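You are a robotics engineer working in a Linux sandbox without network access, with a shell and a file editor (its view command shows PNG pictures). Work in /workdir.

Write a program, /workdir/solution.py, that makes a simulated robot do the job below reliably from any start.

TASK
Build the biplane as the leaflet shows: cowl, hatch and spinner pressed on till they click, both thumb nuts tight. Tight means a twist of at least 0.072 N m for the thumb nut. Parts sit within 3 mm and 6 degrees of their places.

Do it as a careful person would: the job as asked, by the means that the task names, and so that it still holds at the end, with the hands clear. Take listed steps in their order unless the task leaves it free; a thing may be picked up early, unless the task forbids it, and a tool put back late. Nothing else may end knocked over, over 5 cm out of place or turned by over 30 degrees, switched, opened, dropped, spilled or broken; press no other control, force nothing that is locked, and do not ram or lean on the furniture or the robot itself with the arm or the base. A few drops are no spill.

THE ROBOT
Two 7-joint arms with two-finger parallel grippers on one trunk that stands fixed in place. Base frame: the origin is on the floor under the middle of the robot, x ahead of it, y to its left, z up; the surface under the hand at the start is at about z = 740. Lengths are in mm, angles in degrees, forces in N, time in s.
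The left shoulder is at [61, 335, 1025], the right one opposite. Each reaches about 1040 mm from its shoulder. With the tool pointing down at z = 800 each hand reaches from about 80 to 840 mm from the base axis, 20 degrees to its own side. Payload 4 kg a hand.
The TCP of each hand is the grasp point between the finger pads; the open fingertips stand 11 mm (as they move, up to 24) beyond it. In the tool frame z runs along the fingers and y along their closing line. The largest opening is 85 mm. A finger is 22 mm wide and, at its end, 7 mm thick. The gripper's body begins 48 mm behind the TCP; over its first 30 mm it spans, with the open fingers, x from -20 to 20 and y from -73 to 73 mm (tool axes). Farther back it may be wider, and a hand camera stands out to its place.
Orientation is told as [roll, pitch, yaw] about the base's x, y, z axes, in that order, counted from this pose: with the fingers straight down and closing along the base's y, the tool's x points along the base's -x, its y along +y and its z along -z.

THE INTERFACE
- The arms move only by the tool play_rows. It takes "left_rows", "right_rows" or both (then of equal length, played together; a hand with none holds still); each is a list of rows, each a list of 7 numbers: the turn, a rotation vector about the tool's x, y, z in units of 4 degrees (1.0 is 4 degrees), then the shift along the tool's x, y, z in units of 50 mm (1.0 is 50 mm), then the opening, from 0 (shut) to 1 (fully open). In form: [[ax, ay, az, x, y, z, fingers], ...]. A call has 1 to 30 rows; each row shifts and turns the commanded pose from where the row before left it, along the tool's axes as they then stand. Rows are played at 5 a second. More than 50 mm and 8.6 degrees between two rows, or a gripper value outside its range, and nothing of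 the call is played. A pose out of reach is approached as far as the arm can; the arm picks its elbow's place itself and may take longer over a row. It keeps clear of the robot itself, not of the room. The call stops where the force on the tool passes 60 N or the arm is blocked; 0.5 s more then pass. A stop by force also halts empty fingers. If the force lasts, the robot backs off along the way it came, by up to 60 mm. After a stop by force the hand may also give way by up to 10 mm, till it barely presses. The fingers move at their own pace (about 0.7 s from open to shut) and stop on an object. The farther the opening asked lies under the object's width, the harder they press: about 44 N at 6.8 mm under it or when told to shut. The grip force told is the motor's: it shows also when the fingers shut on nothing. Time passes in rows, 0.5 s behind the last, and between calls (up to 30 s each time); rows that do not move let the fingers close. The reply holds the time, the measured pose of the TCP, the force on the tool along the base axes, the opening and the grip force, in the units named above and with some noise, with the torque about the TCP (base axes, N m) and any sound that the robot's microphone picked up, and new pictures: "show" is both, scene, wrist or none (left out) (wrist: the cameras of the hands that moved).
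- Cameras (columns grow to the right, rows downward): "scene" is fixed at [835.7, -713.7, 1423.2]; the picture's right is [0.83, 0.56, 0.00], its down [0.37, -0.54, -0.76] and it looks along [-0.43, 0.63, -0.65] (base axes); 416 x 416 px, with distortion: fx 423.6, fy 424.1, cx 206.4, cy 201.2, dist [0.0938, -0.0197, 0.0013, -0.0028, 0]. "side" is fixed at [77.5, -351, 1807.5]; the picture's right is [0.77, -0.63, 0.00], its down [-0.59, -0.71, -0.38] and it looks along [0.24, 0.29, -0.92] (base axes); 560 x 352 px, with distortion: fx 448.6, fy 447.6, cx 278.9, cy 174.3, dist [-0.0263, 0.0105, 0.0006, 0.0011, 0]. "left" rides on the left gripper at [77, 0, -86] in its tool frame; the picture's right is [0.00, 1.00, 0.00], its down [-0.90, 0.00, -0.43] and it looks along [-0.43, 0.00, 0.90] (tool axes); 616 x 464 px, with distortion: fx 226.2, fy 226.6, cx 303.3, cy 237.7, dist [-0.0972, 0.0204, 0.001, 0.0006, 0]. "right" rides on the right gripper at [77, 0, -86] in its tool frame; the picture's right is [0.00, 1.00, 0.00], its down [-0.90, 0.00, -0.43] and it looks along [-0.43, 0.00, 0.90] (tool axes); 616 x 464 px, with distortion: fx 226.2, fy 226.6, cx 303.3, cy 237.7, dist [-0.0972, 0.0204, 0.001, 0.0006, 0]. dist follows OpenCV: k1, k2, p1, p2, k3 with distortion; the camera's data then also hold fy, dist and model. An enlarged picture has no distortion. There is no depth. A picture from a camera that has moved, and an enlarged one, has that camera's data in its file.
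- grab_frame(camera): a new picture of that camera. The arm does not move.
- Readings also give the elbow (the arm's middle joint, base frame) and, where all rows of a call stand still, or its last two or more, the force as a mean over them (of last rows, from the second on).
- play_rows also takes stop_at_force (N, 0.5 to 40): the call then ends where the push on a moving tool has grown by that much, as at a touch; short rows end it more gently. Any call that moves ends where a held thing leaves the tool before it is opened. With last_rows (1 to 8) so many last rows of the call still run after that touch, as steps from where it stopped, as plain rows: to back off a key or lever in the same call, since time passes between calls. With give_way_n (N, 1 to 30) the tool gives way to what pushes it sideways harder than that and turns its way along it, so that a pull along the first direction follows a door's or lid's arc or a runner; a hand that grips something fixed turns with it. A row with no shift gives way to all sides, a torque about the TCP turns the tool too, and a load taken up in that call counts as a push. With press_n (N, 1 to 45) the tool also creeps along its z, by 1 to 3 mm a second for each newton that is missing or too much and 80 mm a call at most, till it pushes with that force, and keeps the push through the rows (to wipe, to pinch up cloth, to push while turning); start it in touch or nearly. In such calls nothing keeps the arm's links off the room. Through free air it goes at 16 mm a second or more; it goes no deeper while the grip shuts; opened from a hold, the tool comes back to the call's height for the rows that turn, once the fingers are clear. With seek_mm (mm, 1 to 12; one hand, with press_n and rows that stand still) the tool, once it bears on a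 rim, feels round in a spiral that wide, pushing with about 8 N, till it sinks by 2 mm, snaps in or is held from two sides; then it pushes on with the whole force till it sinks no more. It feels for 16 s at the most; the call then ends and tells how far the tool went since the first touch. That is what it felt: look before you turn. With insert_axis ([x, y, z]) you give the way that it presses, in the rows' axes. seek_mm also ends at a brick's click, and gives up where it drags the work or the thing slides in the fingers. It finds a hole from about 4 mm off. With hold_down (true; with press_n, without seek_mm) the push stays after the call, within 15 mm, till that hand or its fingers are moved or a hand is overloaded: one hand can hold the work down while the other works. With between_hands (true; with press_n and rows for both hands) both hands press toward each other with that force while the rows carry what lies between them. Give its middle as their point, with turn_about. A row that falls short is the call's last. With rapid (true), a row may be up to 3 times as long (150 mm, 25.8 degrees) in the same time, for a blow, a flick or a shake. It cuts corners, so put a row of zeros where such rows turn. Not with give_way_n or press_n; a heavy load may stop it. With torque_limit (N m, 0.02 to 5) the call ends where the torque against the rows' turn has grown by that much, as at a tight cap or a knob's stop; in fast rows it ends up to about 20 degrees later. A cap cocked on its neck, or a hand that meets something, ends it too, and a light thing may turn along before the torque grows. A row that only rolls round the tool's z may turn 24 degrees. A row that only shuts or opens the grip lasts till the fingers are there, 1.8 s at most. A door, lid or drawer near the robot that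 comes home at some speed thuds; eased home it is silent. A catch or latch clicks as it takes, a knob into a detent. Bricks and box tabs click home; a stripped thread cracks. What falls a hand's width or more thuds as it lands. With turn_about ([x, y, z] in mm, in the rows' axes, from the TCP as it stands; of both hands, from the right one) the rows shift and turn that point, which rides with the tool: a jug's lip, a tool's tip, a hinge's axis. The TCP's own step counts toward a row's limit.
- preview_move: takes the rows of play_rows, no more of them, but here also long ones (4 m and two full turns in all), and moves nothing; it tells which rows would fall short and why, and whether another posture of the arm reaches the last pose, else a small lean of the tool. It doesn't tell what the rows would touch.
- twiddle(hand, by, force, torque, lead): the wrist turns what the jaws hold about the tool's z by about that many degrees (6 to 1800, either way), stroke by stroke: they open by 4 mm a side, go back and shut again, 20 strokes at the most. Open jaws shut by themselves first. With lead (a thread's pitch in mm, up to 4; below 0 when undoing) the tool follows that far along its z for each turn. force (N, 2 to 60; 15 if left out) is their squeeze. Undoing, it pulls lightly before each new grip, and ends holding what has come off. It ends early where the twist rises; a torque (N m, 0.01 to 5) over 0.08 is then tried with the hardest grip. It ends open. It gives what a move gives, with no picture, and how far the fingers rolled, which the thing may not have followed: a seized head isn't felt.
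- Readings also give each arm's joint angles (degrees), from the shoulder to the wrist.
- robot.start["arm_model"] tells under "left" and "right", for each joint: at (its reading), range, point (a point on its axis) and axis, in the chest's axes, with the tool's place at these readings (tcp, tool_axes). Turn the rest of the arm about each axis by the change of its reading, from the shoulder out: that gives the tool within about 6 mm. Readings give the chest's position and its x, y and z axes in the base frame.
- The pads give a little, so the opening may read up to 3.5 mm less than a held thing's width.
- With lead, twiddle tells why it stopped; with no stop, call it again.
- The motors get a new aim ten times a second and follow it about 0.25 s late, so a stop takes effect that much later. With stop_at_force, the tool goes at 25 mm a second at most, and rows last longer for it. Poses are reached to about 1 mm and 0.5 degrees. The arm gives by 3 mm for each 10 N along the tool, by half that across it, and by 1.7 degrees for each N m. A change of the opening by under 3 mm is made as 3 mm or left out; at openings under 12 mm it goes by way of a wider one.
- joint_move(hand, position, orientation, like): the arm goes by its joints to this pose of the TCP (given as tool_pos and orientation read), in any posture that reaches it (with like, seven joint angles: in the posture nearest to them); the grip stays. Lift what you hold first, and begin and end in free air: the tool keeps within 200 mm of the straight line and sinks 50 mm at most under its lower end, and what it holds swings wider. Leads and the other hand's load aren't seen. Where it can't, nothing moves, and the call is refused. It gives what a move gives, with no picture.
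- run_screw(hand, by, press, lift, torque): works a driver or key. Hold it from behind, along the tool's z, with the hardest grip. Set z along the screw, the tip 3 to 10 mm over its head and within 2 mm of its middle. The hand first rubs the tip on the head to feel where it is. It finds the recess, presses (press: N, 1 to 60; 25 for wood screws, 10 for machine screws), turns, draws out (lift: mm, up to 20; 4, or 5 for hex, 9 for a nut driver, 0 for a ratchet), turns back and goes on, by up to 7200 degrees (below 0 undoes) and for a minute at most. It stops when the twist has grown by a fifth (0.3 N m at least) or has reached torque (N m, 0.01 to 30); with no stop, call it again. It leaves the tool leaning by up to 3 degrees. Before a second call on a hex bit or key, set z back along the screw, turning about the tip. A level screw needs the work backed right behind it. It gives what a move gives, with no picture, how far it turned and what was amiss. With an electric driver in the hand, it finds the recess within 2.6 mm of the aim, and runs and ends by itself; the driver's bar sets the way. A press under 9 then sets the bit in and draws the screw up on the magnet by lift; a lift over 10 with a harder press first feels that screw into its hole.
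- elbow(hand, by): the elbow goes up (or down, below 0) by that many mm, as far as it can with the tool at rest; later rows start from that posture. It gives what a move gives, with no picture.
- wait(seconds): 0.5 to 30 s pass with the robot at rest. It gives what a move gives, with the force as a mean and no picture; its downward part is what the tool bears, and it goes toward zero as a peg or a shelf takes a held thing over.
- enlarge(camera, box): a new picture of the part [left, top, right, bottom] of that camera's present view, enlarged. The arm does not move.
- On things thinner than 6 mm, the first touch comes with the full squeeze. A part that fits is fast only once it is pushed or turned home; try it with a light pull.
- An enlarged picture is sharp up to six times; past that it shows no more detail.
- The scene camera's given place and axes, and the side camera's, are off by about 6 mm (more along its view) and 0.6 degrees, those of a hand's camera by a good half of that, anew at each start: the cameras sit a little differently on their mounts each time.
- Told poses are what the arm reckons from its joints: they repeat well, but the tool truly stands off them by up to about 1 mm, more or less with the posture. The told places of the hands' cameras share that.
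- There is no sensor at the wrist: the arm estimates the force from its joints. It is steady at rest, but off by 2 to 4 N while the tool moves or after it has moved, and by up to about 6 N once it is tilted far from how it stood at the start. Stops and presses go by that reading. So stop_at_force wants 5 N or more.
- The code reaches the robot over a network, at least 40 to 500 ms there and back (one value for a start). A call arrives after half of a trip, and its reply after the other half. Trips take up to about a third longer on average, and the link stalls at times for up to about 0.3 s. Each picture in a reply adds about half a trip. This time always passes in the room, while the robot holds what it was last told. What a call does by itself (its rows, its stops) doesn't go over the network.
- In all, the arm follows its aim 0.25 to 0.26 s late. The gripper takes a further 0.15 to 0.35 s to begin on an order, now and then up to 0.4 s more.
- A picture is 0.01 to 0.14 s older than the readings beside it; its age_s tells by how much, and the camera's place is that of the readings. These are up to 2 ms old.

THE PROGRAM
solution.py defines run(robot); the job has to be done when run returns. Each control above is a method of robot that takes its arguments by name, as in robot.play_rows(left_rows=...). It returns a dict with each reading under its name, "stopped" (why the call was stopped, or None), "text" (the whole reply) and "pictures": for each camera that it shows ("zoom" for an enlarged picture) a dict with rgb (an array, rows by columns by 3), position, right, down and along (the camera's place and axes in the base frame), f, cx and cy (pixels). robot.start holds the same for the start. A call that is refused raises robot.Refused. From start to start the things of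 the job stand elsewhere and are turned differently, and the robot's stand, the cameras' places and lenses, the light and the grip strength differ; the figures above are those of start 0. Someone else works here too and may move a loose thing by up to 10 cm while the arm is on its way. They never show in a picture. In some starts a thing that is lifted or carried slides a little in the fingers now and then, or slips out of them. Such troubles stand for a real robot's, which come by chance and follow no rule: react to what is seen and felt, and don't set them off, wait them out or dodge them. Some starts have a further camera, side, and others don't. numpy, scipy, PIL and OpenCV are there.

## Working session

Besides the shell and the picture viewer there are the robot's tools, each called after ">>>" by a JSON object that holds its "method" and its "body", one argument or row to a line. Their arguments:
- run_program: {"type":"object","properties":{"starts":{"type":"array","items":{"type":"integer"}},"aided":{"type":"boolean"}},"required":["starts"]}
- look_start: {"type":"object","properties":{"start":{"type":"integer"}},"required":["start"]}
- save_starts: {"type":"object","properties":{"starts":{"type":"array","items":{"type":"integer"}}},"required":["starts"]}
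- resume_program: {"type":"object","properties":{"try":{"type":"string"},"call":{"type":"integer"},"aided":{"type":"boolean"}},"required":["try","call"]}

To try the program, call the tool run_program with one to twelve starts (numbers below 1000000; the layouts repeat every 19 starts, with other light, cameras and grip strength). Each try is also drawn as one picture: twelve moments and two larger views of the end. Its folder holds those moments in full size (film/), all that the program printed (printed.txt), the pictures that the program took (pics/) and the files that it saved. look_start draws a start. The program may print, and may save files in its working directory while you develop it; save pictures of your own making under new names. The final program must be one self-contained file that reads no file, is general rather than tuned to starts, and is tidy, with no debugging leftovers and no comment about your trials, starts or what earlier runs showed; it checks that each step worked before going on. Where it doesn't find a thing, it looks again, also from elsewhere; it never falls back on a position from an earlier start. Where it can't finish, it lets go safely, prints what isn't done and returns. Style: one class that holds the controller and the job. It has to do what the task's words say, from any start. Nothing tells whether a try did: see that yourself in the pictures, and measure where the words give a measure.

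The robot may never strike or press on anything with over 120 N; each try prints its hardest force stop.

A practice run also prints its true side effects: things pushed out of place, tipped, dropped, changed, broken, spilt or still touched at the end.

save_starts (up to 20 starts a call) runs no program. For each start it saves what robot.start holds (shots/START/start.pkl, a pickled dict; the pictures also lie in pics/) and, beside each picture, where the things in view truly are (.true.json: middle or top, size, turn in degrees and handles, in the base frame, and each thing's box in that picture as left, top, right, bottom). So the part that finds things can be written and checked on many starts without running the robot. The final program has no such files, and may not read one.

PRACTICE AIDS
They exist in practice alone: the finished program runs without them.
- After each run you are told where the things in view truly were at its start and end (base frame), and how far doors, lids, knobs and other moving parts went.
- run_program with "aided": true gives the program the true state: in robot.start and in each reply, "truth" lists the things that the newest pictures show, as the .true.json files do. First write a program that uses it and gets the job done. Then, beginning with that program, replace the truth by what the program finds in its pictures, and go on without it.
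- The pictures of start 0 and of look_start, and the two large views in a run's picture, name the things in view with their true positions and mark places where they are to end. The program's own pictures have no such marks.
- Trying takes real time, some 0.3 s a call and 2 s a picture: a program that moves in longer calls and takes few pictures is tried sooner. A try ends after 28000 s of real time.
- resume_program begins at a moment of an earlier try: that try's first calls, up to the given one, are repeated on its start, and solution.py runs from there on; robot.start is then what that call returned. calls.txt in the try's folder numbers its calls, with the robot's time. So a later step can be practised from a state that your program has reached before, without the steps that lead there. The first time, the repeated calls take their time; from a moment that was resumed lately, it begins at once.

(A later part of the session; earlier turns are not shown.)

```bash
cd /workdir && ls && cat mk.sh && wc -l src/* dev/*.py && cat src/a_geom.py
```

```text
__pycache__
dev
mk.sh
pics
runs
shots
solution.py
src
start0
tmp
#!/bin/bash
cd /workdir; if [ -z "$1" ]; then cat src/*.py > solution.py; else cat src/*.py dev/debug.py $1 > solution.py; fi; python3 -m py_compile solution.py
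  415 src/a_geom.py
  145 src/b_motion.py
  263 src/c_vision.py
  124 dev/ba.py
   56 dev/base.py
   50 dev/debug.py
    8 dev/e1.py
   12 dev/e2.py
   37 dev/e3.py
   24 dev/e4.py
   23 dev/e5.py
   28 dev/fus.py
   14 dev/mont.py
   92 dev/parts.py
    4 dev/r1.py
   10 dev/tri.py
 1305 total
"""Builds the biplane kit as its leaflet shows.

Every part is found by fitting a model of its edges to the hand cameras' pictures: before it is
gripped, again in the fingers, and once more after it has been let go on the plane.

Poses are 4 x 4 matrices, lengths are in mm and angles in degrees.  The board's frame has its origin
on the mat under the middle of the two wing studs, x towards the plane's tail and z up.  A part's own
frame has the board's axes when the part sits on the plane.
"""
from collections import namedtuple
from itertools import product

import cv2
import numpy as np
from scipy.ndimage import gaussian_filter1d
from scipy.optimize import least_squares
from scipy.spatial import ConvexHull
from scipy.spatial.transform import Rotation

inv = np.linalg.inv
norm = np.linalg.norm


# ---------------------------------------------------------------------------------------- poses

def frame(x=0.0, y=0.0, z=0.0, yaw=0.0, pitch=0.0, roll=0.0):
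    pose = np.eye(4)
    pose[:3, :3] = Rotation.from_euler("xyz", [roll, pitch, yaw], degrees=True).as_matrix()
    pose[:3, 3] = x, y, z
    return pose


def from_step(step):
    """The pose of a shift and a rotation vector, six numbers."""
    pose = np.eye(4)
    pose[:3, :3] = Rotation.from_rotvec(step[3:], degrees=True).as_matrix()
    pose[:3, 3] = step[:3]
    return pose


def to_step(pose):
    return np.r_[pose[:3, 3], Rotation.from_matrix(pose[:3, :3]).as_rotvec(degrees=True)]


def apply(pose, points):
    return np.asarray(points, float) @ pose[:3, :3].T + pose[:3, 3]


def shifted(pose, shift):
    """The pose moved along the axes of the frame that it is given in."""
    return frame(*shift) @ pose


def raised(pose, height):
    return shifted(pose, (0, 0, height))


def wrap(angle):
    return (angle + 180) % 360 - 180


def heading(pose):
    """The turn of a pose about the vertical, with its lean taken out."""
    return np.degrees(np.arctan2(pose[1, 0] - pose[0, 1], pose[0, 0] + pose[1, 1]))


def angle_between(a, b):
    return np.degrees(np.arccos(np.clip(np.dot(a, b), -1, 1)))


DOWN = frame(pitch=180)     # the tool with its fingers straight down, closing along y


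# --------------------------------------------------------------------------------------- shapes

# edges: sharp edges and printed lines; rounds: point clouds of curved bodies, seen by their
# outlines; solids: the face planes of convex bodies, which hide things and are in the hand's way.
Shape = namedtuple("Shape", "edges rounds solids corners")


def shape(edges=(), rounds=(), bodies=()):
    solids = [np.unique(ConvexHull(body).equations.round(4), axis=0) for body in bodies]
    edges = np.concatenate(edges) if len(edges) else np.zeros((0, 2, 3))
    return Shape(edges, list(rounds), solids, np.concatenate(bodies))


def line(points, closed=False):
    points = np.array(points, float)
    segments = np.stack([points, np.roll(points, -1, axis=0)], axis=1)
    return segments if closed else segments[:-1]


def rect(x0, x1, y0, y1, z):
    return line([(x0, y0, z), (x1, y0, z), (x1, y1, z), (x0, y1, z)], True)


def box(x0, x1, y0, y1, z0, z1):
    return np.array(list(product((x0, x1), (y0, y1), (z0, z1))), float)


def ring(centre, radius, axis=2, count=24):
    angles = np.arange(count) * 2 * np.pi / count
    points = np.zeros((count, 3))
    points[:, [i for i in range(3) if i != axis]] = np.c_[np.cos(angles), np.sin(angles)]
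    return points * radius * (1 + 3.3 / count ** 2) + centre


def circle(centre, radius, axis=2, count=24):
    return line(ring(centre, radius, axis, count), True)


def turned(profile, axis, centre=(0, 0, 0), count=24):
    """A round body from (place along the axis, radius) pairs."""
    return np.concatenate([ring(centre + np.eye(3)[axis] * at, r, axis, count) for at, r in profile])


def prism(outline, axis, low, high):
    """The corners of an outline drawn out along an axis."""
    return np.concatenate([np.insert(np.array(outline, float), axis, at, axis=1) for at in (low, high)])


def prism_edges(outline, axis, low, high):
    near, far = np.split(prism(outline, axis, low, high), 2)
    return np.concatenate([line(near, True), line(far, True), np.stack([near, far], axis=1)])


def mirrored(points):
    """The points and their mirror images in y."""
    return np.concatenate([points, np.array(points) * (1, -1, 1)])


def both_sides(bodies):
    return bodies + [body * (1, -1, 1) for body in bodies]


def fingertip(width):
    """How far the fingertips stand beyond the TCP at this opening."""
    return 24.3 + 57.15 * (np.sqrt(1 - (width / 114.3 - 0.09) ** 2) - 0.996)


def hand_boxes(width):
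    """The gripper at this opening, with its camera and wrist, in the tool's frame."""
    half, tip = width / 2, fingertip(width)
    finger = [(-11, 11, half, half + 7.5, tip - 37.5, tip),
              (-11.5, 11.5, half + 4, half + 13.5, tip - 40, tip - 5),
              (-15, 15, max(half - 4, 0), half + 31, tip - 52, tip - 38),
              (-20, 20, 0, max(half + 32, 62), -95, min(tip - 50, -48))]
    other = [(x0, x1, -y1, -y0, z0, z1) for x0, x1, y0, y1, z0, z1 in finger]
    return finger + other + [(-56, 40, -40, 40, -170, -80), (64, 101, -24, 24, -120, -79),
                             (-48, 84, -48, 48, -260, -120)]


def hand_shape(width):
    return shape(bodies=[box(*limits) for limits in hand_boxes(width)[:8]])


def hand_points(width):
    """Points on the hand's surface, closest together on the fingers."""
    clouds = []
    for limits in hand_boxes(width):
        spacing = 3 if limits[5] > -10 else 8
        axes = [np.linspace(a, b, int((b - a) / spacing) + 2) for a, b in np.reshape(limits, (3, 2))]
        grid = np.stack(np.meshgrid(*axes), axis=-1).reshape(-1, 3)
        clouds.append(grid[((grid == limits[::2]) | (grid == limits[1::2])).any(axis=1)])
    return np.concatenate(clouds)


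def hidden(points, eye, things):
    """Which of the points cannot be seen from the eye for the (shape, pose) things."""
    result = np.zeros(len(points), bool)
    for body, pose in things:
        back = inv(pose)
        local = apply(back, points)
        rays = apply(back, eye) - local
        for planes in body.solids:
            outside = local @ planes[:, :3].T + planes[:, 3] + 0.25
            slope = rays @ planes[:, :3].T
            slope[np.abs(slope) < 1e-9] = 1e-9
            crossing = -outside / slope
            enter = np.where(slope < 0, crossing, 0).max(axis=1)
            leave = np.where(slope > 0, crossing, 1).min(axis=1)
            result |= np.maximum(enter, 0) < np.minimum(leave, 1)
    return result


def clearance(points, things, enough=25.0):
    """The least distance from the points to the (shape, pose) things; below 0 inside one."""
    least = enough
    for body, pose in things:
        local = apply(inv(pose), points)
        near = (local > body.corners.min(axis=0) - enough) & (local < body.corners.max(axis=0) + enough)
        local = local[near.all(axis=1)]
        for planes in body.solids if len(local) else ():
            least = min(least, (local @ planes[:, :3].T + planes[:, 3]).max(axis=1).min())
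    return least


# -------------------------------------------------------------------------------------- the kit

def fuselage_shape():
    deck = [(-58, 0), (-58, 15.5), (-62.7, 15.5), (-62.7, 11.8), (-65.9, 11.8), (-65.9, 18.9),
            (95.7, 18.9), (143.2, 12), (182.1, 12), (182.1, 0)]
    side = [line([(x, y, 60) for x, y in deck]),
            line([(-65.9, 18.9, 60), (-65.9, 18.9, 22), (95.7, 18.9, 22)]),
            line([(-16.9, 19, 25.5), (19.9, 19, 25.5), (19.9, 19, 32.4), (-16.9, 19, 32.4)], True)]
    top = [rect(-53.5, -24.5, -15.5, 15.5, 63), rect(-51.5, -26.5, -10.5, 10.5, 63),
           rect(38.5, 87.5, -15.5, 15.5, 63), rect(42.5, 83.5, -9.5, 9.5, 63),
           rect(-14, 14, -33, 33, 111.8), rect(154.6, 177.6, -2.5, 2.5, 60)]
    pillars = [np.r_[box(x - 2, x + 2, 12, 16, 60, 61), box(at - 2, at + 2, 24, 28, 108, 109)]
               for x, at in ((-15, -9), (24, 9))]
    bodies = [box(-65.9, 95.7, -18.9, 18.9, 22, 60), box(-14, 14, -33, 33, 108.7, 111.8),
              np.r_[box(95, 95.7, -18.9, 18.9, 22, 60), box(143, 143.2, -12, 12, 44, 60)],
              box(143, 182.1, -12, 12, 44, 60), box(-53.5, -24.5, -15.5, 15.5, 60, 63),
              box(38.5, 87.5, -15.5, 15.5, 60, 63), box(152, 182, -8, 8, 0, 44)]
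    bodies += both_sides(pillars + [box(-2.5, 2.5, 21.5, 26.5, 111, 128), box(146, 150, 6, 10, 60, 68),
                                    box(-73, -27, 39, 61, 0, 8), box(-68, -32, 44, 56, 0, 36)])
    return shape([mirrored(np.concatenate(side))] + top, bodies=bodies)


def stands_shape():
    bodies = [box(-33, -14.5, 218, 252, 0, 6), box(-47, -33, 228, 242, 0, 5),
              box(-16, -4, 330, 340, 0, 36), box(-50.5, -38.5, -345, -335, 0, 36),
              box(143, 181, 170, 187, 0, 11)]
    bodies += both_sides([box(82, 112, 127, 143, 0, 8)])
    bodies += [box(x0, x1, y - 6, y + 6, 0, 12) for x0, x1, y in (
        (55, 111, 268), (55, 111, 342), (132, 196, 258), (132, 196, 344), (52, 116, -258),
        (52, 116, -344), (132, 196, -160), (132, 196, -320))]
    return shape(bodies=bodies)


def block_shape(length, width, height):
    outline = [(-length / 2, -width / 2), (length / 2, -width / 2), (length / 2, width / 2),
               (-length / 2, width / 2)]
    return shape([prism_edges(outline, 2, 0, height)], bodies=[prism(outline, 2, 0, height)])


def cover_shape(length, marks=(), dome=()):
    half = [(19, 0), (19, 10.4), (17, 14.6), (13, 18)]
    outline = half + [(-y, z) for y, z in half[::-1]]
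    ends = -length / 2, length / 2
    edges = prism_edges(outline, 0, *ends)
    edges = edges[~(edges[:, :, 2] == 10.4).all(axis=1)]
    return shape([edges, *marks], bodies=[prism(outline, 0, *ends), *dome])


def hatch_shape():
    foot = ring((0, 0, 18), np.array([23.1, 11, 0]))
    dome = np.r_[foot, ring((0, 0, 24), np.array([16, 7.5, 0]), count=12), [(0, 0, 27)]]
    return cover_shape(54, [line(foot, True)], [dome])


def cowl_shape():
    return cover_shape(36, [rect(x - 0.8, x + 0.8, -8, 8, 18) for x in (-9, -3, 3, 9)])


def motor_shape():
    plate = [(-15, -16), (15, -16), (15, 16), (-15, 16)]
    can = turned([(-8.4, 11), (-24, 11), (-25.5, 10)], 0)
    collar = turned([(-25.5, 5), (-28.5, 5)], 0)
    shaft = turned([(-28.5, 2), (-40.8, 2), (-42, 1.1)], 0, count=12)
    return shape([prism_edges(plate, 0, -4, 0), circle((-25.5, 0, 0), 10, 0)], [can, collar, shaft],
                 [prism(plate, 0, -4, 0), can, collar, shaft, turned([(-4, 9), (-8.4, 9)], 0)])


def propeller_shape():
    hub = turned([(0, 6.8), (-8, 6.8)], 0)
    return shape([circle((-8, 0, 0), 6.8, 0)], [hub], [hub, box(-5, -3, -40, 40, -2, 2)])


def spinner_shape():
    cone = turned([(0, 8), (-7.5, 8), (-11.5, 7), (-15, 5), (-17.3, 2.6), (-18.3, 0.6)], 0)
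    return shape([], [cone], [cone])


def tailplane_shape():
    half = [(-6, 14), (3.2, 49.2), (5.5, 53.2), (12, 57.6), (18, 58), (27.7, 57.7), (33.4, 52.8),
            (36, 48.4)]
    outline = half + [(x, -y) for x, y in half[::-1]]
    marks = [circle((0, 8, 5), 2.5, count=12), line([(5, 36, 5), (34, 36, 5)]),
             line([(5, 46, 5), (34, 46, 5)])]
    faces = [line(corners, True) for corners in np.split(prism(outline, 2, 0, 5), 2)]
    return shape(faces + [mirrored(np.concatenate(marks)), rect(6.6, 29.4, -2.3, 2.3, 5)],
                 bodies=[prism(outline, 2, 0, 5)])


def fin_shape():
    blade = [(-18, 0), (2.5, 43), (9, 47.2), (19, 47.2), (26, 38.6), (27, 10), (23, 0)]
    tab = [(-11, 0), (-11, -10.5), (-9.5, -12), (9.5, -12), (11, -10.5), (11, 0)]
    return shape([prism_edges(blade, 1, -2, 2), prism_edges(tab, 1, -2, 2)],
                 bodies=[prism(blade, 1, -2, 2), prism(tab, 1, -2, 2)])


AEROFOIL = [(-24, 2.3), (-22.5, 4.6), (-19, 6.6), (-13, 7.7), (-4, 8), (8, 7.8), (21, 5.6), (34, 2)]


def wing_body(root, tip):
    section = np.array(AEROFOIL + [(34, 0), (-22, 0)])
    stations = [(root, 1), (tip - 17, 1), (tip - 9, 0.93), (tip - 3, 0.7), (tip, 0.3)]
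    return np.concatenate([np.insert((section - (3, 3)) * size + (3, 3), 1, y, axis=1)
                           for y, size in stations])


def wing_ribs(places):
    return [line([(x, y, z) for x, z in AEROFOIL]) for y in places]


def lower_wing_shape(side):
    flip = np.array([1, side, 1])
    body = prism(AEROFOIL + [(34, 0), (-22, 0)], 1, 0, 114)
    tongue = np.r_[box(-16.5, 19.5, -14.5, 0, 1, 7), box(-15, 18, -16.3, 0, 2.5, 5.5)]
    edges = wing_ribs((0, 99.8, 113.8)) + [
        rect(-10.2, 10.2, 86.7, 90.9, 7.8), line([(-16.5, 0, 7), (-16.5, -14.5, 7)]),
        line([(19.5, 0, 7), (19.5, -14.5, 7)]), line([(34, 0, 2), (34, 112, 2)]),
        line([(-24, 0, 2.3), (-24, 112, 2.3)])]
    return shape([edge * flip for edge in edges], [],
                 [body * flip, wing_body(0, 131) * flip, tongue * flip])


def upper_wing_shape():
    half = wing_ribs((134.4, 148.4)) + [
        rect(-10.9, 10.9, 104.7, 111.3, 8), circle((0, 24, 8), 2.55, count=12),
        line([(34, 0, 2), (34, 146, 2)]), line([(-24, 0, 2.3), (-24, 146, 2.3)])]
    return shape([mirrored(np.concatenate(half))], bodies=[mirrored(wing_body(0, 165))])


def strut_shape():
    half = [(12, 3), (9, 12), (9, 64), (14, 75), (14, 78), (10, 78), (10, 83.5)]
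    flange = [(-12, -6), (12, -6), (12, 6), (-12, 6)]
    edges = [line([(end * x, y, z) for x, z in half]) for end in (1, -1) for y in (-2, 2)]
    edges += [prism_edges(flange, 2, 0, 3), rect(-8.5, 8.5, -0.75, 0.75, 86)]
    edges += [line([(x, -2, 78), (x, 2, 78)]) for x in (-14, 14)]
    head = [(end * x, z) for x, z in half[2:5] for end in (1, -1)]
    foot = [(end * x, z) for x, z in half[:2] for end in (1, -1)]
    return shape(edges, bodies=[prism(flange, 2, 0, 3), box(-9, 9, -2, 2, 3, 64), prism(head, 1, -2, 2),
                                prism(foot, 1, -2, 2), box(-10, 10, -2, 2, 78, 86),
                                box(-10, 10, -2, 2, -7, 0)])


def nut_shape():
    knob, boss = turned([(3, 8.8), (13, 8.8)], 2), turned([(0, 6.5), (3, 6.5)], 2)
    holes = [circle((0, 0, z), 2.6, count=12) for z in (0, 13)]
    return shape(holes + [circle((0, 0, 13), 8.5), circle((0, 0, 0), 6.5)], [knob], [knob, boss])


FUSELAGE = fuselage_shape()
STANDS = stands_shape()
TABLE_Z = -12
GROUND = shape(bodies=[box(-151, 205, -410, 410, -40, 0), box(-900, 900, -900, 900, -60, TABLE_Z)])
EASEL = shape(bodies=[prism([(222, TABLE_Z), (375, 275), (520, TABLE_Z)], 1, -240, 260)])

# tool: the tool's pose in the part's frame; width: the part's width between the pads.
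Grip = namedtuple("Grip", "tool width")


def grip_at(tips, width, yaw=0.0, pitch=0.0):
    """A grip from above with the middle of the fingertips at this point of the part."""
    return Grip(frame(*tips, yaw, pitch) @ DOWN @ frame(z=-fingertip(width)), width)


# stand: where the kit presents the part (None: it lies loose); seat: its place on the plane;
# way, depth: the direction in which it goes in, and how far; push: the force that seats it, in N.
Part = namedtuple("Part", "shape stand seat grips way depth push")
DOWNWARD, AFT = (0, 0, -1), (1, 0, 0)


def lower_wing(side, stand):
    return Part(lower_wing_shape(side), stand, frame(0, 19 * side, 25),
                [grip_at((5, 60 * side, -4), 58, -90 * side)], (0, -side, 0), 16.5, 8)


def strut(side):
    return Part(strut_shape(), frame(97, 135 * side, 8), frame(0, 108 * side, 33),
                [grip_at((0, 0, 42), 4)], DOWNWARD, 7, 6)


def thumb_nut(side):
    return Part(nut_shape(), None, frame(0, 24 * side, 119.8), [grip_at((0, 0, 4), 18)], DOWNWARD, 8, 4)


PARTS = {
    "battery": Part(block_shape(40, 18, 24), None, frame(63, 0, 50), [grip_at((0, 0, 16), 18)],
                    DOWNWARD, 13, 6),
    "receiver": Part(block_shape(24, 20, 20), None, frame(-39, 0, 54), [grip_at((0, 0, 12), 20)],
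                     DOWNWARD, 9, 6),
    "hatch": Part(hatch_shape(), None, frame(63, 0, 60), [grip_at((0, 0, 3), 38)], DOWNWARD, 14, 25),
    "cowl": Part(cowl_shape(), None, frame(-39, 0, 60), [grip_at((0, 0, 3), 38)], DOWNWARD, 14, 25),
    "motor": Part(motor_shape(), frame(-21.5, 235, 16), frame(-58.3, 0, 42), [grip_at((-21, 0, -6), 22)],
                  DOWNWARD, 34, 6),
    "propeller": Part(propeller_shape(), frame(-16.5, 335, 30), frame(-86.9, 0, 42),
                      [grip_at((-4, 0, -7), 80)], AFT, 13.5, 5),
    "spinner": Part(spinner_shape(), frame(-51, -340, 30, pitch=-3.5), frame(-95, 0, 42),
                    [grip_at((-12.5, 0, -6), 16)], AFT, 5.5, 20),
    "tailplane": Part(tailplane_shape(), frame(69.6, 305, 12), frame(148, 0, 60),
                      [grip_at((15, 0, 1), 42, 90), grip_at((15, 0, 1), 42, -90)], DOWNWARD, 8, 6),
    "fin": Part(fin_shape(), frame(161.8, 178.2, 12), frame(166.1, 0, 65), [grip_at((6, 0, 18), 4)],
                DOWNWARD, 12, 6),
    "left wing": lower_wing(1, frame(158.7, 239.3, 12)),
    "right wing": lower_wing(-1, frame(79, -239.2, 12)),
    "left strut": strut(1),
    "right strut": strut(-1),
    "upper wing": Part(upper_wing_shape(), frame(159, -240, 12), frame(0, 0, 111.8),
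                       [grip_at((5, 0, -3), 58, -90), grip_at((5, 0, -3), 58, 90)], DOWNWARD, 16, 8),
    "left nut": thumb_nut(1),
    "right nut": thumb_nut(-1),
}

# rgb: the picture; camera: its told pose; lens: fx, fy, cx, cy and distortion; tool, width: the hand then.
View = namedtuple("View", "hand rgb camera lens tool width")
# score: the share of the model's edges that the pictures show; information: the fit's inverse covariance.
Fit = namedtuple("Fit", "pose score information")

HANDS = {"left": 1, "right": -1}
FULL_OPENING = 85.0
```

```bash
cd /workdir && cat src/b_motion.py src/c_vision.py
```

```text
class BiplaneBuilder:
    """The controller and the job."""

    def __init__(self, robot):
        self.robot = robot
        self.reading = robot.start
        self.aim = {hand: self.tool(hand) for hand in HANDS}
        self.opening = {hand: FULL_OPENING for hand in HANDS}
        self.wide = {hand: robot.start["pictures"][hand] for hand in HANDS}
        self.told_mount = {hand: inv(self.tool(hand)) @ self.camera_pose(self.wide[hand]) for hand in HANDS}
        self.mount_error = {hand: np.eye(4) for hand in HANDS}
        self.board = None       # the board's pose
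        self.poses = {}         # where the parts that are not in a hand were last seen
        self.held = {}          # hand: (part's name, its pose in the tool's frame)
        self.mounted = []

    # ------------------------------------------------------------------------------- moving

    def tool(self, hand):
        roll, pitch, yaw = self.reading[hand + "_orientation"]
        return frame(*self.reading[hand + "_tool_pos"], yaw, pitch, roll) @ DOWN

    def width(self, hand):
        return self.reading[hand + "_grip_width"]

    def force(self, hand):
        return np.array(self.reading[hand + "_ft_force"])

    def wait(self, seconds=0.5):
        self.reading = self.robot.wait(seconds=seconds)

    def rows(self, hand, start, goal, step=40.0, turn=8.0, spin=None):
        """Rows along a straight line, turning by spin about the vertical (the short way if None)."""
        if spin is None:
            spin = wrap(heading(goal @ DOWN) - heading(start @ DOWN))
        lean = to_step(inv(frame(yaw=spin) @ start) @ goal)[3:]
        shift = goal[:3, 3] - start[:3, 3]
        count = int(max(1, np.ceil(norm(shift) / step), np.ceil((abs(spin) + norm(lean)) / turn)))
        rows, before = [], start
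        for share in np.arange(1, count + 1) / count:
            pose = frame(yaw=spin * share) @ start @ from_step(np.r_[0, 0, 0, lean * share])
            pose[:3, 3] = start[:3, 3] + shift * share
            change = to_step(inv(before) @ pose)
            rows.append([*(change[3:] / 4).tolist(), *(change[:3] / 50).tolist(),
                         self.opening[hand] / FULL_OPENING])
            before = pose
        return rows

    def play(self, hand, rows, goal, **options):
        """Plays rows that end at goal; False if the hand was stopped or fell short."""
        for first in range(0, len(rows), 30):
            self.reading = self.robot.play_rows(**{hand + "_rows": rows[first:first + 30]}, **options)
            if self.reading["stopped"]:
                break
        miss = to_step(inv(goal) @ self.tool(hand))
        arrived = not self.reading["stopped"] and norm(miss[:3]) < 8 and norm(miss[3:]) < 3
        if not arrived:
            self.wait()
        self.aim[hand] = goal if arrived else self.tool(hand)
        return arrived

    def move(self, hand, goal, step=40.0, **options):
        return self.play(hand, self.rows(hand, self.aim[hand], goal, step), goal, **options)

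    def settle(self, hand, goal, step=10.0):
        """Goes to a pose through free air and takes out what the arm misses it by."""
        self.move(hand, goal, step)
        self.wait()
        for _ in range(2):
            miss = to_step(inv(self.tool(hand)) @ goal)
            if norm(miss[:3]) < 0.6 and norm(miss[3:]) < 0.4:
                break
            self.aim[hand] = self.tool(hand)
            self.move(hand, goal)
            self.wait()

    def set_fingers(self, hand, width):
        self.opening[hand] = float(np.clip(width, 0, FULL_OPENING))
        self.play(hand, self.rows(hand, self.aim[hand], self.aim[hand]) * 3, self.aim[hand])

    def reaches(self, hand, legs):
        """Whether the arm can follow these (pose, spin) legs from where it is."""
        rows, start = [], self.aim[hand]
        for goal, spin in legs:
            rows += self.rows(hand, start, goal, 1000, 45, spin)
            start = goal
        try:
            return "fall short" not in self.robot.preview_move(**{hand + "_rows": rows})["text"]
        except self.robot.Refused:
            return False

    def bearing(self, hand, pose):
        """The direction of a pose from the foot of this hand's arm."""
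        foot = self.robot.start["arm_model"][hand]["point"][0]
        return np.degrees(np.arctan2(pose[1, 3] - foot[1], pose[0, 3] - foot[0]))

    def spins(self, hand, start, goal, roll):
        """The turns about the vertical that lead to goal, each with the last joint's expected angle."""
        short = wrap(heading(goal @ DOWN) - heading(start @ DOWN))
        swing = wrap(self.bearing(hand, goal) - self.bearing(hand, start))
        options = [(spin, roll + HANDS[hand] * (swing - spin)) for spin in (short, short - 360, short + 360)]
        options.sort(key=lambda option: max(abs(option[1]), 150) + abs(option[0]) / 12)
        return [option for option in options if abs(option[1]) < 250]

    def safe_height(self, hand):
        """The TCP's height at which the hand and its load pass over everything on the board."""
        below = 25.0
        if hand in self.held:
            name, pose = self.held[hand]
            below = max(below, apply(pose, PARTS[name].shape.corners)[:, 2].max())
        return self.board[2, 3] + 128 + 22 + below

    def route(self, hand, goal, then=()):
        """Legs up, across and down to goal, from where the poses in then can be reached too."""
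        start = self.aim[hand]
        height = self.safe_height(hand)
        above_start = raised(start, max(0, height - start[2, 3]))
        above_goal = raised(goal, max(0, height - goal[2, 3]))
        for spin, _ in self.spins(hand, start, goal, self.reading[hand + "_joint angles"][6]):
            legs = [(above_start, None), (above_goal, spin), (goal, None)]
            if self.reaches(hand, legs + [(pose, None) for pose in then]):
                return legs
        return None

    def follow(self, hand, legs):
        rows, start = [], self.aim[hand]
        for goal, spin in legs:
            if spin or not np.allclose(start, goal):
                rows += self.rows(hand, start, goal, spin=spin)
            start = goal
        return self.play(hand, rows, start) if rows else True

    def travel(self, hand, goal, then=()):
        legs = self.route(hand, goal, then)
        return legs is not None and self.follow(hand, legs)

    def park(self, hand):
        """Takes a hand out of the other's way, turned so that its last joint is mid-range."""
        side = HANDS[hand]
        if side * self.aim[hand][1, 3] < 400 or self.aim[hand][2, 3] < self.board[2, 3] + 280:
            yaw = heading(self.aim[hand] @ DOWN)
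            return any(self.travel(hand, frame(430, side * 420, self.board[2, 3] + 300, turn) @ DOWN)
                       for turn in (yaw, side * 90, side * 180))
        return True

    # ------------------------------------------------------------------------------- seeing

    @staticmethod
    def camera_pose(picture):
        left, _, right = np.linalg.svd(np.c_[picture["right"], picture["down"], picture["along"]])
        pose = frame(*picture["position"])
        pose[:3, :3] = left @ right
        return pose

    def view(self, hand, picture):
        lens = (picture["f"], picture.get("fy", picture["f"]), picture["cx"], picture["cy"],
                np.array(picture.get("dist", np.zeros(5)), float))
        rgb = cv2.GaussianBlur(picture["rgb"].astype(np.float32), (0, 0), 0.7)
        return View(hand, rgb, self.camera_pose(picture), lens, self.tool(hand), self.width(hand))

    def eye(self, view):
        return view.camera @ self.mount_error[view.hand]

    def project(self, view, points):
        fx, fy, cx, cy, (k1, k2, p1, p2, k3) = view.lens
        local = apply(inv(self.eye(view)), points)
        x, y = (local[..., i] / np.maximum(local[..., 2], 1) for i in (0, 1))
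        r2 = np.minimum(x * x + y * y, 4)
        gain = 1 + r2 * (k1 + r2 * (k2 + r2 * k3))
        return np.stack([fx * (x * gain + 2 * p1 * x * y + p2 * (r2 + 2 * x * x)) + cx,
                         fy * (y * gain + 2 * p2 * x * y + p1 * (r2 + 2 * y * y)) + cy], axis=-1)

    def look(self, hand, points=None, margin=10.0):
        """A picture from a hand's camera, enlarged to hold these points with a margin round them."""
        if points is not None:
            planned = self.view(hand, self.wide[hand])._replace(camera=self.tool(hand) @ self.told_mount[hand])
            around = np.asarray(points)[:, None] + box(*(-margin, margin) * 3)
            size = np.array(planned.rgb.shape[1::-1])
            pixels = np.clip(self.project(planned, around.reshape(-1, 3)), 0, size)
            share = max((np.ptp(pixels, axis=0) / size).max(), 1 / 6)
            if share < 0.7:
                corner = (pixels.min(axis=0) + pixels.max(axis=0) - size * share) / 2
                corner = np.clip(corner, 0, size * (1 - share))
                limits = [int(v) for v in np.r_[corner, corner + size * share]]
                return self.view(hand, self.robot.enlarge(camera=hand, box=limits)["pictures"]["zoom"])
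        return self.view(hand, self.robot.grab_frame(camera=hand)["pictures"][hand])

    def viewpoint(self, hand, target, distance, yaw, tilt=0.0):
        """The tool's pose from which its camera sees target, a little ahead of the fingers."""
        pose = frame(yaw=yaw, pitch=-tilt) @ DOWN
        sight = apply(frame(pitch=-8), (0, 0, distance))
        pose[:3, 3] = target - apply(pose, self.told_mount[hand][:3, 3] + sight)
        return pose

    def scene(self, without=()):
        """The (shape, pose) of everything that is known to stand on the table."""
        things = [(body, self.board) for body in (FUSELAGE, STANDS, EASEL) if body is not without]
        return things + [(PARTS[name].shape, pose) for name, pose in self.poses.items() if name != without]

    def in_the_way(self, view, without):
        """The scene with the hand that took the picture, and what that holds."""
        things = self.scene(without) + [(hand_shape(view.width), view.tool)]
        if view.hand in self.held and self.held[view.hand][0] != without:
            name, pose = self.held[view.hand]
            things.append((PARTS[name].shape, view.tool @ pose))
        return things

    def edge_points(self, view, body, pose, others, spacing):
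        """Points on the edges of a shape that the picture should show, and the edges' directions."""
        edges = [body.edges]
        for cloud in body.rounds:
            pixels = self.project(view, apply(pose, cloud)).astype(np.float32)
            edges.append(line(cloud[cv2.convexHull(pixels, returnPoints=False)[:, 0]], True))
        edges = np.concatenate(edges)
        ends = self.project(view, apply(pose, edges))
        lengths = np.minimum(norm(ends[:, 1] - ends[:, 0], axis=1), 900)
        reach = np.cumsum(lengths)
        along = np.arange(spacing / 2, reach[-1], spacing)
        which = np.searchsorted(reach, along)
        directions = edges[which, 1] - edges[which, 0]
        points = edges[which, 1] - directions * ((reach[which] - along) / lengths[which])[:, None]
        world, eye = apply(pose, points), self.eye(view)
        pixels = self.project(view, world)
        keep = ((pixels > 4) & (pixels < np.array(view.rgb.shape[1::-1]) - 5)).all(axis=1)
        keep &= (world - eye[:3, 3]) @ eye[:3, 2] > 20
        keep[keep] = ~hidden(world[keep], eye[:3, 3], [(body, pose)] + others)
        return points[keep], (directions / norm(directions, axis=1)[:, None])[keep]

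    def edge_profiles(self, view, points, directions, pose, pivot, reach):
        """Across each edge point: the picture's contrast at every half pixel up to reach, and how many
        pixels the point moves that way for each of the six steps of the pose about the pivot."""
        world = apply(pose, points)
        pixels = self.project(view, world)
        slopes = np.stack([self.project(view, world + 0.01 * axis) - pixels for axis in np.eye(3)], axis=2) / 0.01
        along = np.einsum("nij,nj->ni", slopes, directions @ pose[:3, :3].T)
        along /= norm(along, axis=1)[:, None] + 1e-9
        across = along[:, ::-1] * (1, -1)
        per_mm = np.einsum("ni,nij->nj", across, slopes)
        per_radian = np.cross(world - pivot[:3, 3], per_mm)
        jacobian = np.c_[per_mm @ pivot[:3, :3], np.radians(per_radian @ pivot[:3, :3])]
        offsets = np.arange(-2 * reach - 2, 2 * reach + 3) / 2
        colours = 0
        for aside in (-1.5, 0, 1.5):
            grid = ((pixels + aside * along)[:, None] + across[:, None] * offsets[:, None]).astype(np.float32)
            colours += cv2.remap(view.rgb, grid, None, cv2.INTER_CUBIC, borderMode=cv2.BORDER_REPLICATE) / 3
        return norm(colours[:, 4:] - colours[:, :-4], axis=2), jacobian

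    @staticmethod
    def best_step(contrast, jacobian, spread):
        """The step, likely within spread, that lays most edge points on contrast."""
        random = np.random.default_rng(0)
        contrast = np.sqrt(np.minimum(contrast, 50))
        middle, width = contrast.shape[1] // 2, norm(jacobian * spread, axis=1).mean()
        steps = np.r_[np.zeros((1, 6)), random.normal(size=(1500, 6)) * spread]
        for share in (0.3, 0.2, 0.13, 0.08, 0.05, 0.03):
            smooth = gaussian_filter1d(contrast, np.clip(share * width, 1, 6), axis=1)
            columns = np.clip(np.rint(2 * steps @ jacobian.T).astype(int) + middle, 0, 2 * middle)
            merit = smooth[np.arange(len(smooth)), columns].mean(axis=1)
            merit -= 0.03 * ((steps / spread) ** 2).sum(axis=1)
            best = steps[np.argsort(-merit)[:24]]
            steps = np.r_[best, np.repeat(best, 25, axis=0) + random.normal(size=(600, 6)) * spread * share]
        return best[0]

    @staticmethod
    def nearest_edges(contrast):
        """For each profile the place of the contrast peak near its middle, in pixels, and its height."""
        reach = contrast.shape[1] // 2
        peaks = (contrast[:, 1:-1] >= contrast[:, 2:]) & (contrast[:, 1:-1] > contrast[:, :-2])
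        merit = np.sqrt(contrast[:, 1:-1]) * peaks * np.exp(-(np.arange(1 - reach, reach) / reach) ** 2)
        column = merit.argmax(axis=1) + 1
        a, b, c = (contrast[np.arange(len(column)), column + i] for i in (-1, 0, 1))
        offset = column - reach + np.clip((a - c) / 2 / np.minimum(a - 2 * b + c, -1e-6), -0.5, 0.5)
        return offset / 2, b * peaks.any(axis=1)

    def fit(self, views, what, guess, spread, pivot=None):
        """The pose of a part (by name) or a fixed shape.  spread says how far off the guess may be:
        in mm along and degrees about the axes of the pivot, which is the guess itself if None."""
        body = PARTS[what].shape if isinstance(what, str) else what
        pivot = guess if pivot is None else pivot
        spread = np.array(spread, float)
        others = [self.in_the_way(view, what) for view in views]
        step, pose = np.zeros(6), guess

        def sample(spacing):
            found = [(view, *self.edge_points(view, body, pose, things, spacing))
                     for view, things in zip(views, others)]
            return [entry for entry in found if len(entry[1])]

        def measure(samples, reach):
            centre = pivot @ frame(*step[:3])
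            results = [self.edge_profiles(*entry, pose, centre, reach) for entry in samples]
            return [np.concatenate(column) for column in zip(*results)]

        for stage, reach in enumerate((None, 4, 3, 2, 2, 2)):
            if stage in (0, 1, 3):
                samples = sample(4 if stage else 8)
                if sum(len(entry[1]) for entry in samples) < 15:
                    return Fit(guess, 0.0, np.diag(spread ** -2.0))
            if reach is None:
                reach = int(np.clip(3 * norm(measure(samples, 1)[1] * spread, axis=1).max(), 6, 80))
                step = self.best_step(*measure(samples, reach), spread)
            else:
                contrast, jacobian = measure(samples, reach)
                offset, height = self.nearest_edges(contrast)
                weight = np.clip((height - 4) / 25, 0, 1) / (1 + (3 * offset / reach) ** 2) ** 2
                information = jacobian.T @ (jacobian * weight[:, None]) + np.diag(spread ** -2.0)
                step = step + np.linalg.solve(information, jacobian.T @ (weight * offset) - step / spread ** 2)
            pose = pivot @ from_step(step) @ inv(pivot) @ guess
        return Fit(pose, float(np.mean((np.abs(offset) < 1.2) & (height > 7))), information)

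    def plan_view(self, view, pose, xs, ys):
        """The picture as it falls on the x-y plane of a pose, and where it shows that plane."""
        grid = np.stack([*np.meshgrid(xs, ys, indexing="ij"), np.zeros((len(xs), len(ys)))], axis=-1)
        world, eye = apply(pose, grid), self.eye(view)
        pixels = self.project(view, world).astype(np.float32)
        seen = ((pixels > 1) & (pixels < np.array(view.rgb.shape[1::-1]) - 2)).all(axis=-1)
        seen &= (world - eye[:3, 3]) @ eye[:3, 2] > 0.5 * norm(world - eye[:3, 3], axis=-1)
        cover = np.zeros(view.rgb.shape[:2], np.uint8)
        for limits in hand_boxes(view.width)[:8]:
            corners = self.project(view, apply(view.tool, box(*limits) * 1.08))
            cv2.fillConvexPoly(cover, cv2.convexHull(corners.astype(np.int32)), 1)
        seen &= cv2.remap(cover, pixels, None, cv2.INTER_NEAREST) == 0
        return cv2.remap(view.rgb, pixels, None, cv2.INTER_LINEAR), seen

    # ------------------------------------------------------------- finding the board and cameras

    def match_board(self, views, height):
        """The board's rough pose, from the pattern of its yellow wings, and how well that matches."""
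        cell, span = 5.0, np.arange(-500, 500.1, 5.0)
        xs, ys = np.arange(-200, 1300, cell), np.arange(-1000, 1000, cell)
        votes = np.zeros((len(xs), len(ys)), np.float32)
        for view in views:
            rgb, seen = self.plan_view(view, frame(z=height + 18), xs, ys)
            red, green, blue = np.moveaxis(rgb + 6, -1, 0)
            votes += seen * np.where((green > 1.9 * blue) & (red > green) & (red < 1.7 * green), 1, -1)
        wings = [apply(part.stand, part.shape.corners)[:, :2] for name, part in PARTS.items()
                 if "wing" in name or name == "tailplane"]

        def match(yaw):
            pattern = np.zeros((len(span), len(span)), np.uint8)
            for corners in wings:
                cells = (corners @ frame(yaw=yaw)[:2, :2].T - span[0]) / cell
                cv2.fillConvexPoly(pattern, cv2.convexHull(np.rint(cells[:, ::-1]).astype(np.int32)), 1)
            border = cv2.dilate(pattern, np.ones((7, 7), np.uint8)) - pattern
            merit = cv2.matchTemplate(np.sign(votes), pattern - border.astype(np.float32), cv2.TM_CCORR)
            i, j = np.unravel_index(merit.argmax(), merit.shape)
            return merit[i, j] / (pattern + border).sum(), yaw, xs[i] - span[0], ys[j] - span[0]

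        rough = max(match(yaw) for yaw in range(-180, 180, 4))[1]
        merit, yaw, x, y = max(match(yaw) for yaw in rough + np.arange(-3, 3.1, 0.5))
        return frame(x, y, height, yaw), merit

    def find_board(self):
        height = 740.0 - TABLE_Z
        views = [self.view(hand, self.wide[hand]) for hand in HANDS]
        for x in (None, 520, 380, 650):
            if x is not None:
                for hand, side in HANDS.items():
                    self.travel(hand, frame(x, side * 220, height + 380) @ DOWN)
                views = [self.look(hand) for hand in HANDS]
            self.board, merit = self.match_board(views, height)
            if merit > 0.45:
                self.poses = {name: self.board @ part.stand for name, part in PARTS.items()
                              if part.stand is not None}
                return True
        return False

    def calibrate(self, hand):
        """Finds how the camera really sits on the hand, and the board's pose, from several views of
        the fuselage."""
        side = HANDS[hand]
        self.park(self.other(hand))
        sightings = []
        for yaw, tilt in ((30, 0), (120, 0), (210, 0), (120, 28), (30, 28), (90, -12), (180, 20)):
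            if len(sightings) == 5:
                break
            target = apply(self.board, (30, 0, 70))
            yaw = self.bearing(hand, self.board) + side * (yaw + 20)
            if not self.travel(hand, self.viewpoint(hand, target, 260, yaw, tilt)):
                continue
            self.wait()
            view = self.look(hand, apply(self.board, box(-66, 150, -30, 30, 60, 112)), 5)
            fit = self.fit([view], FUSELAGE, self.board, (5, 5, 5, 0.6, 0.6, 1.2))
            if fit.score > 0.6:
                sightings.append((view.camera, inv(self.eye(view)) @ fit.pose))
                self.solve_mount(hand, sightings)
        return len(sightings) >= 3

    def solve_mount(self, hand, sightings):
        def level(x):
            return frame(*x[6:])

        def misfit(x):
            errors = [to_step(inv(level(x)) @ camera @ from_step(x[:6]) @ seen) / (0.3, 0.3, 0.3, 0.1, 0.1, 0.1)
                      for camera, seen in sightings]
            return np.r_[np.ravel(errors), x[:6] / (4, 4, 4, 0.5, 0.5, 0.5)]

        start = np.r_[to_step(self.mount_error[hand]), self.board[:3, 3], heading(self.board)]
        solution = least_squares(misfit, start, loss="soft_l1", f_scale=2).x
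        self.mount_error[hand] = from_step(solution[:6])
        change = level(solution) @ inv(self.board)
        self.poses = {name: change @ pose for name, pose in self.poses.items()}
        self.board = level(solution)

    @staticmethod
    def other(hand):
        return "right" if hand == "left" else "left"
```

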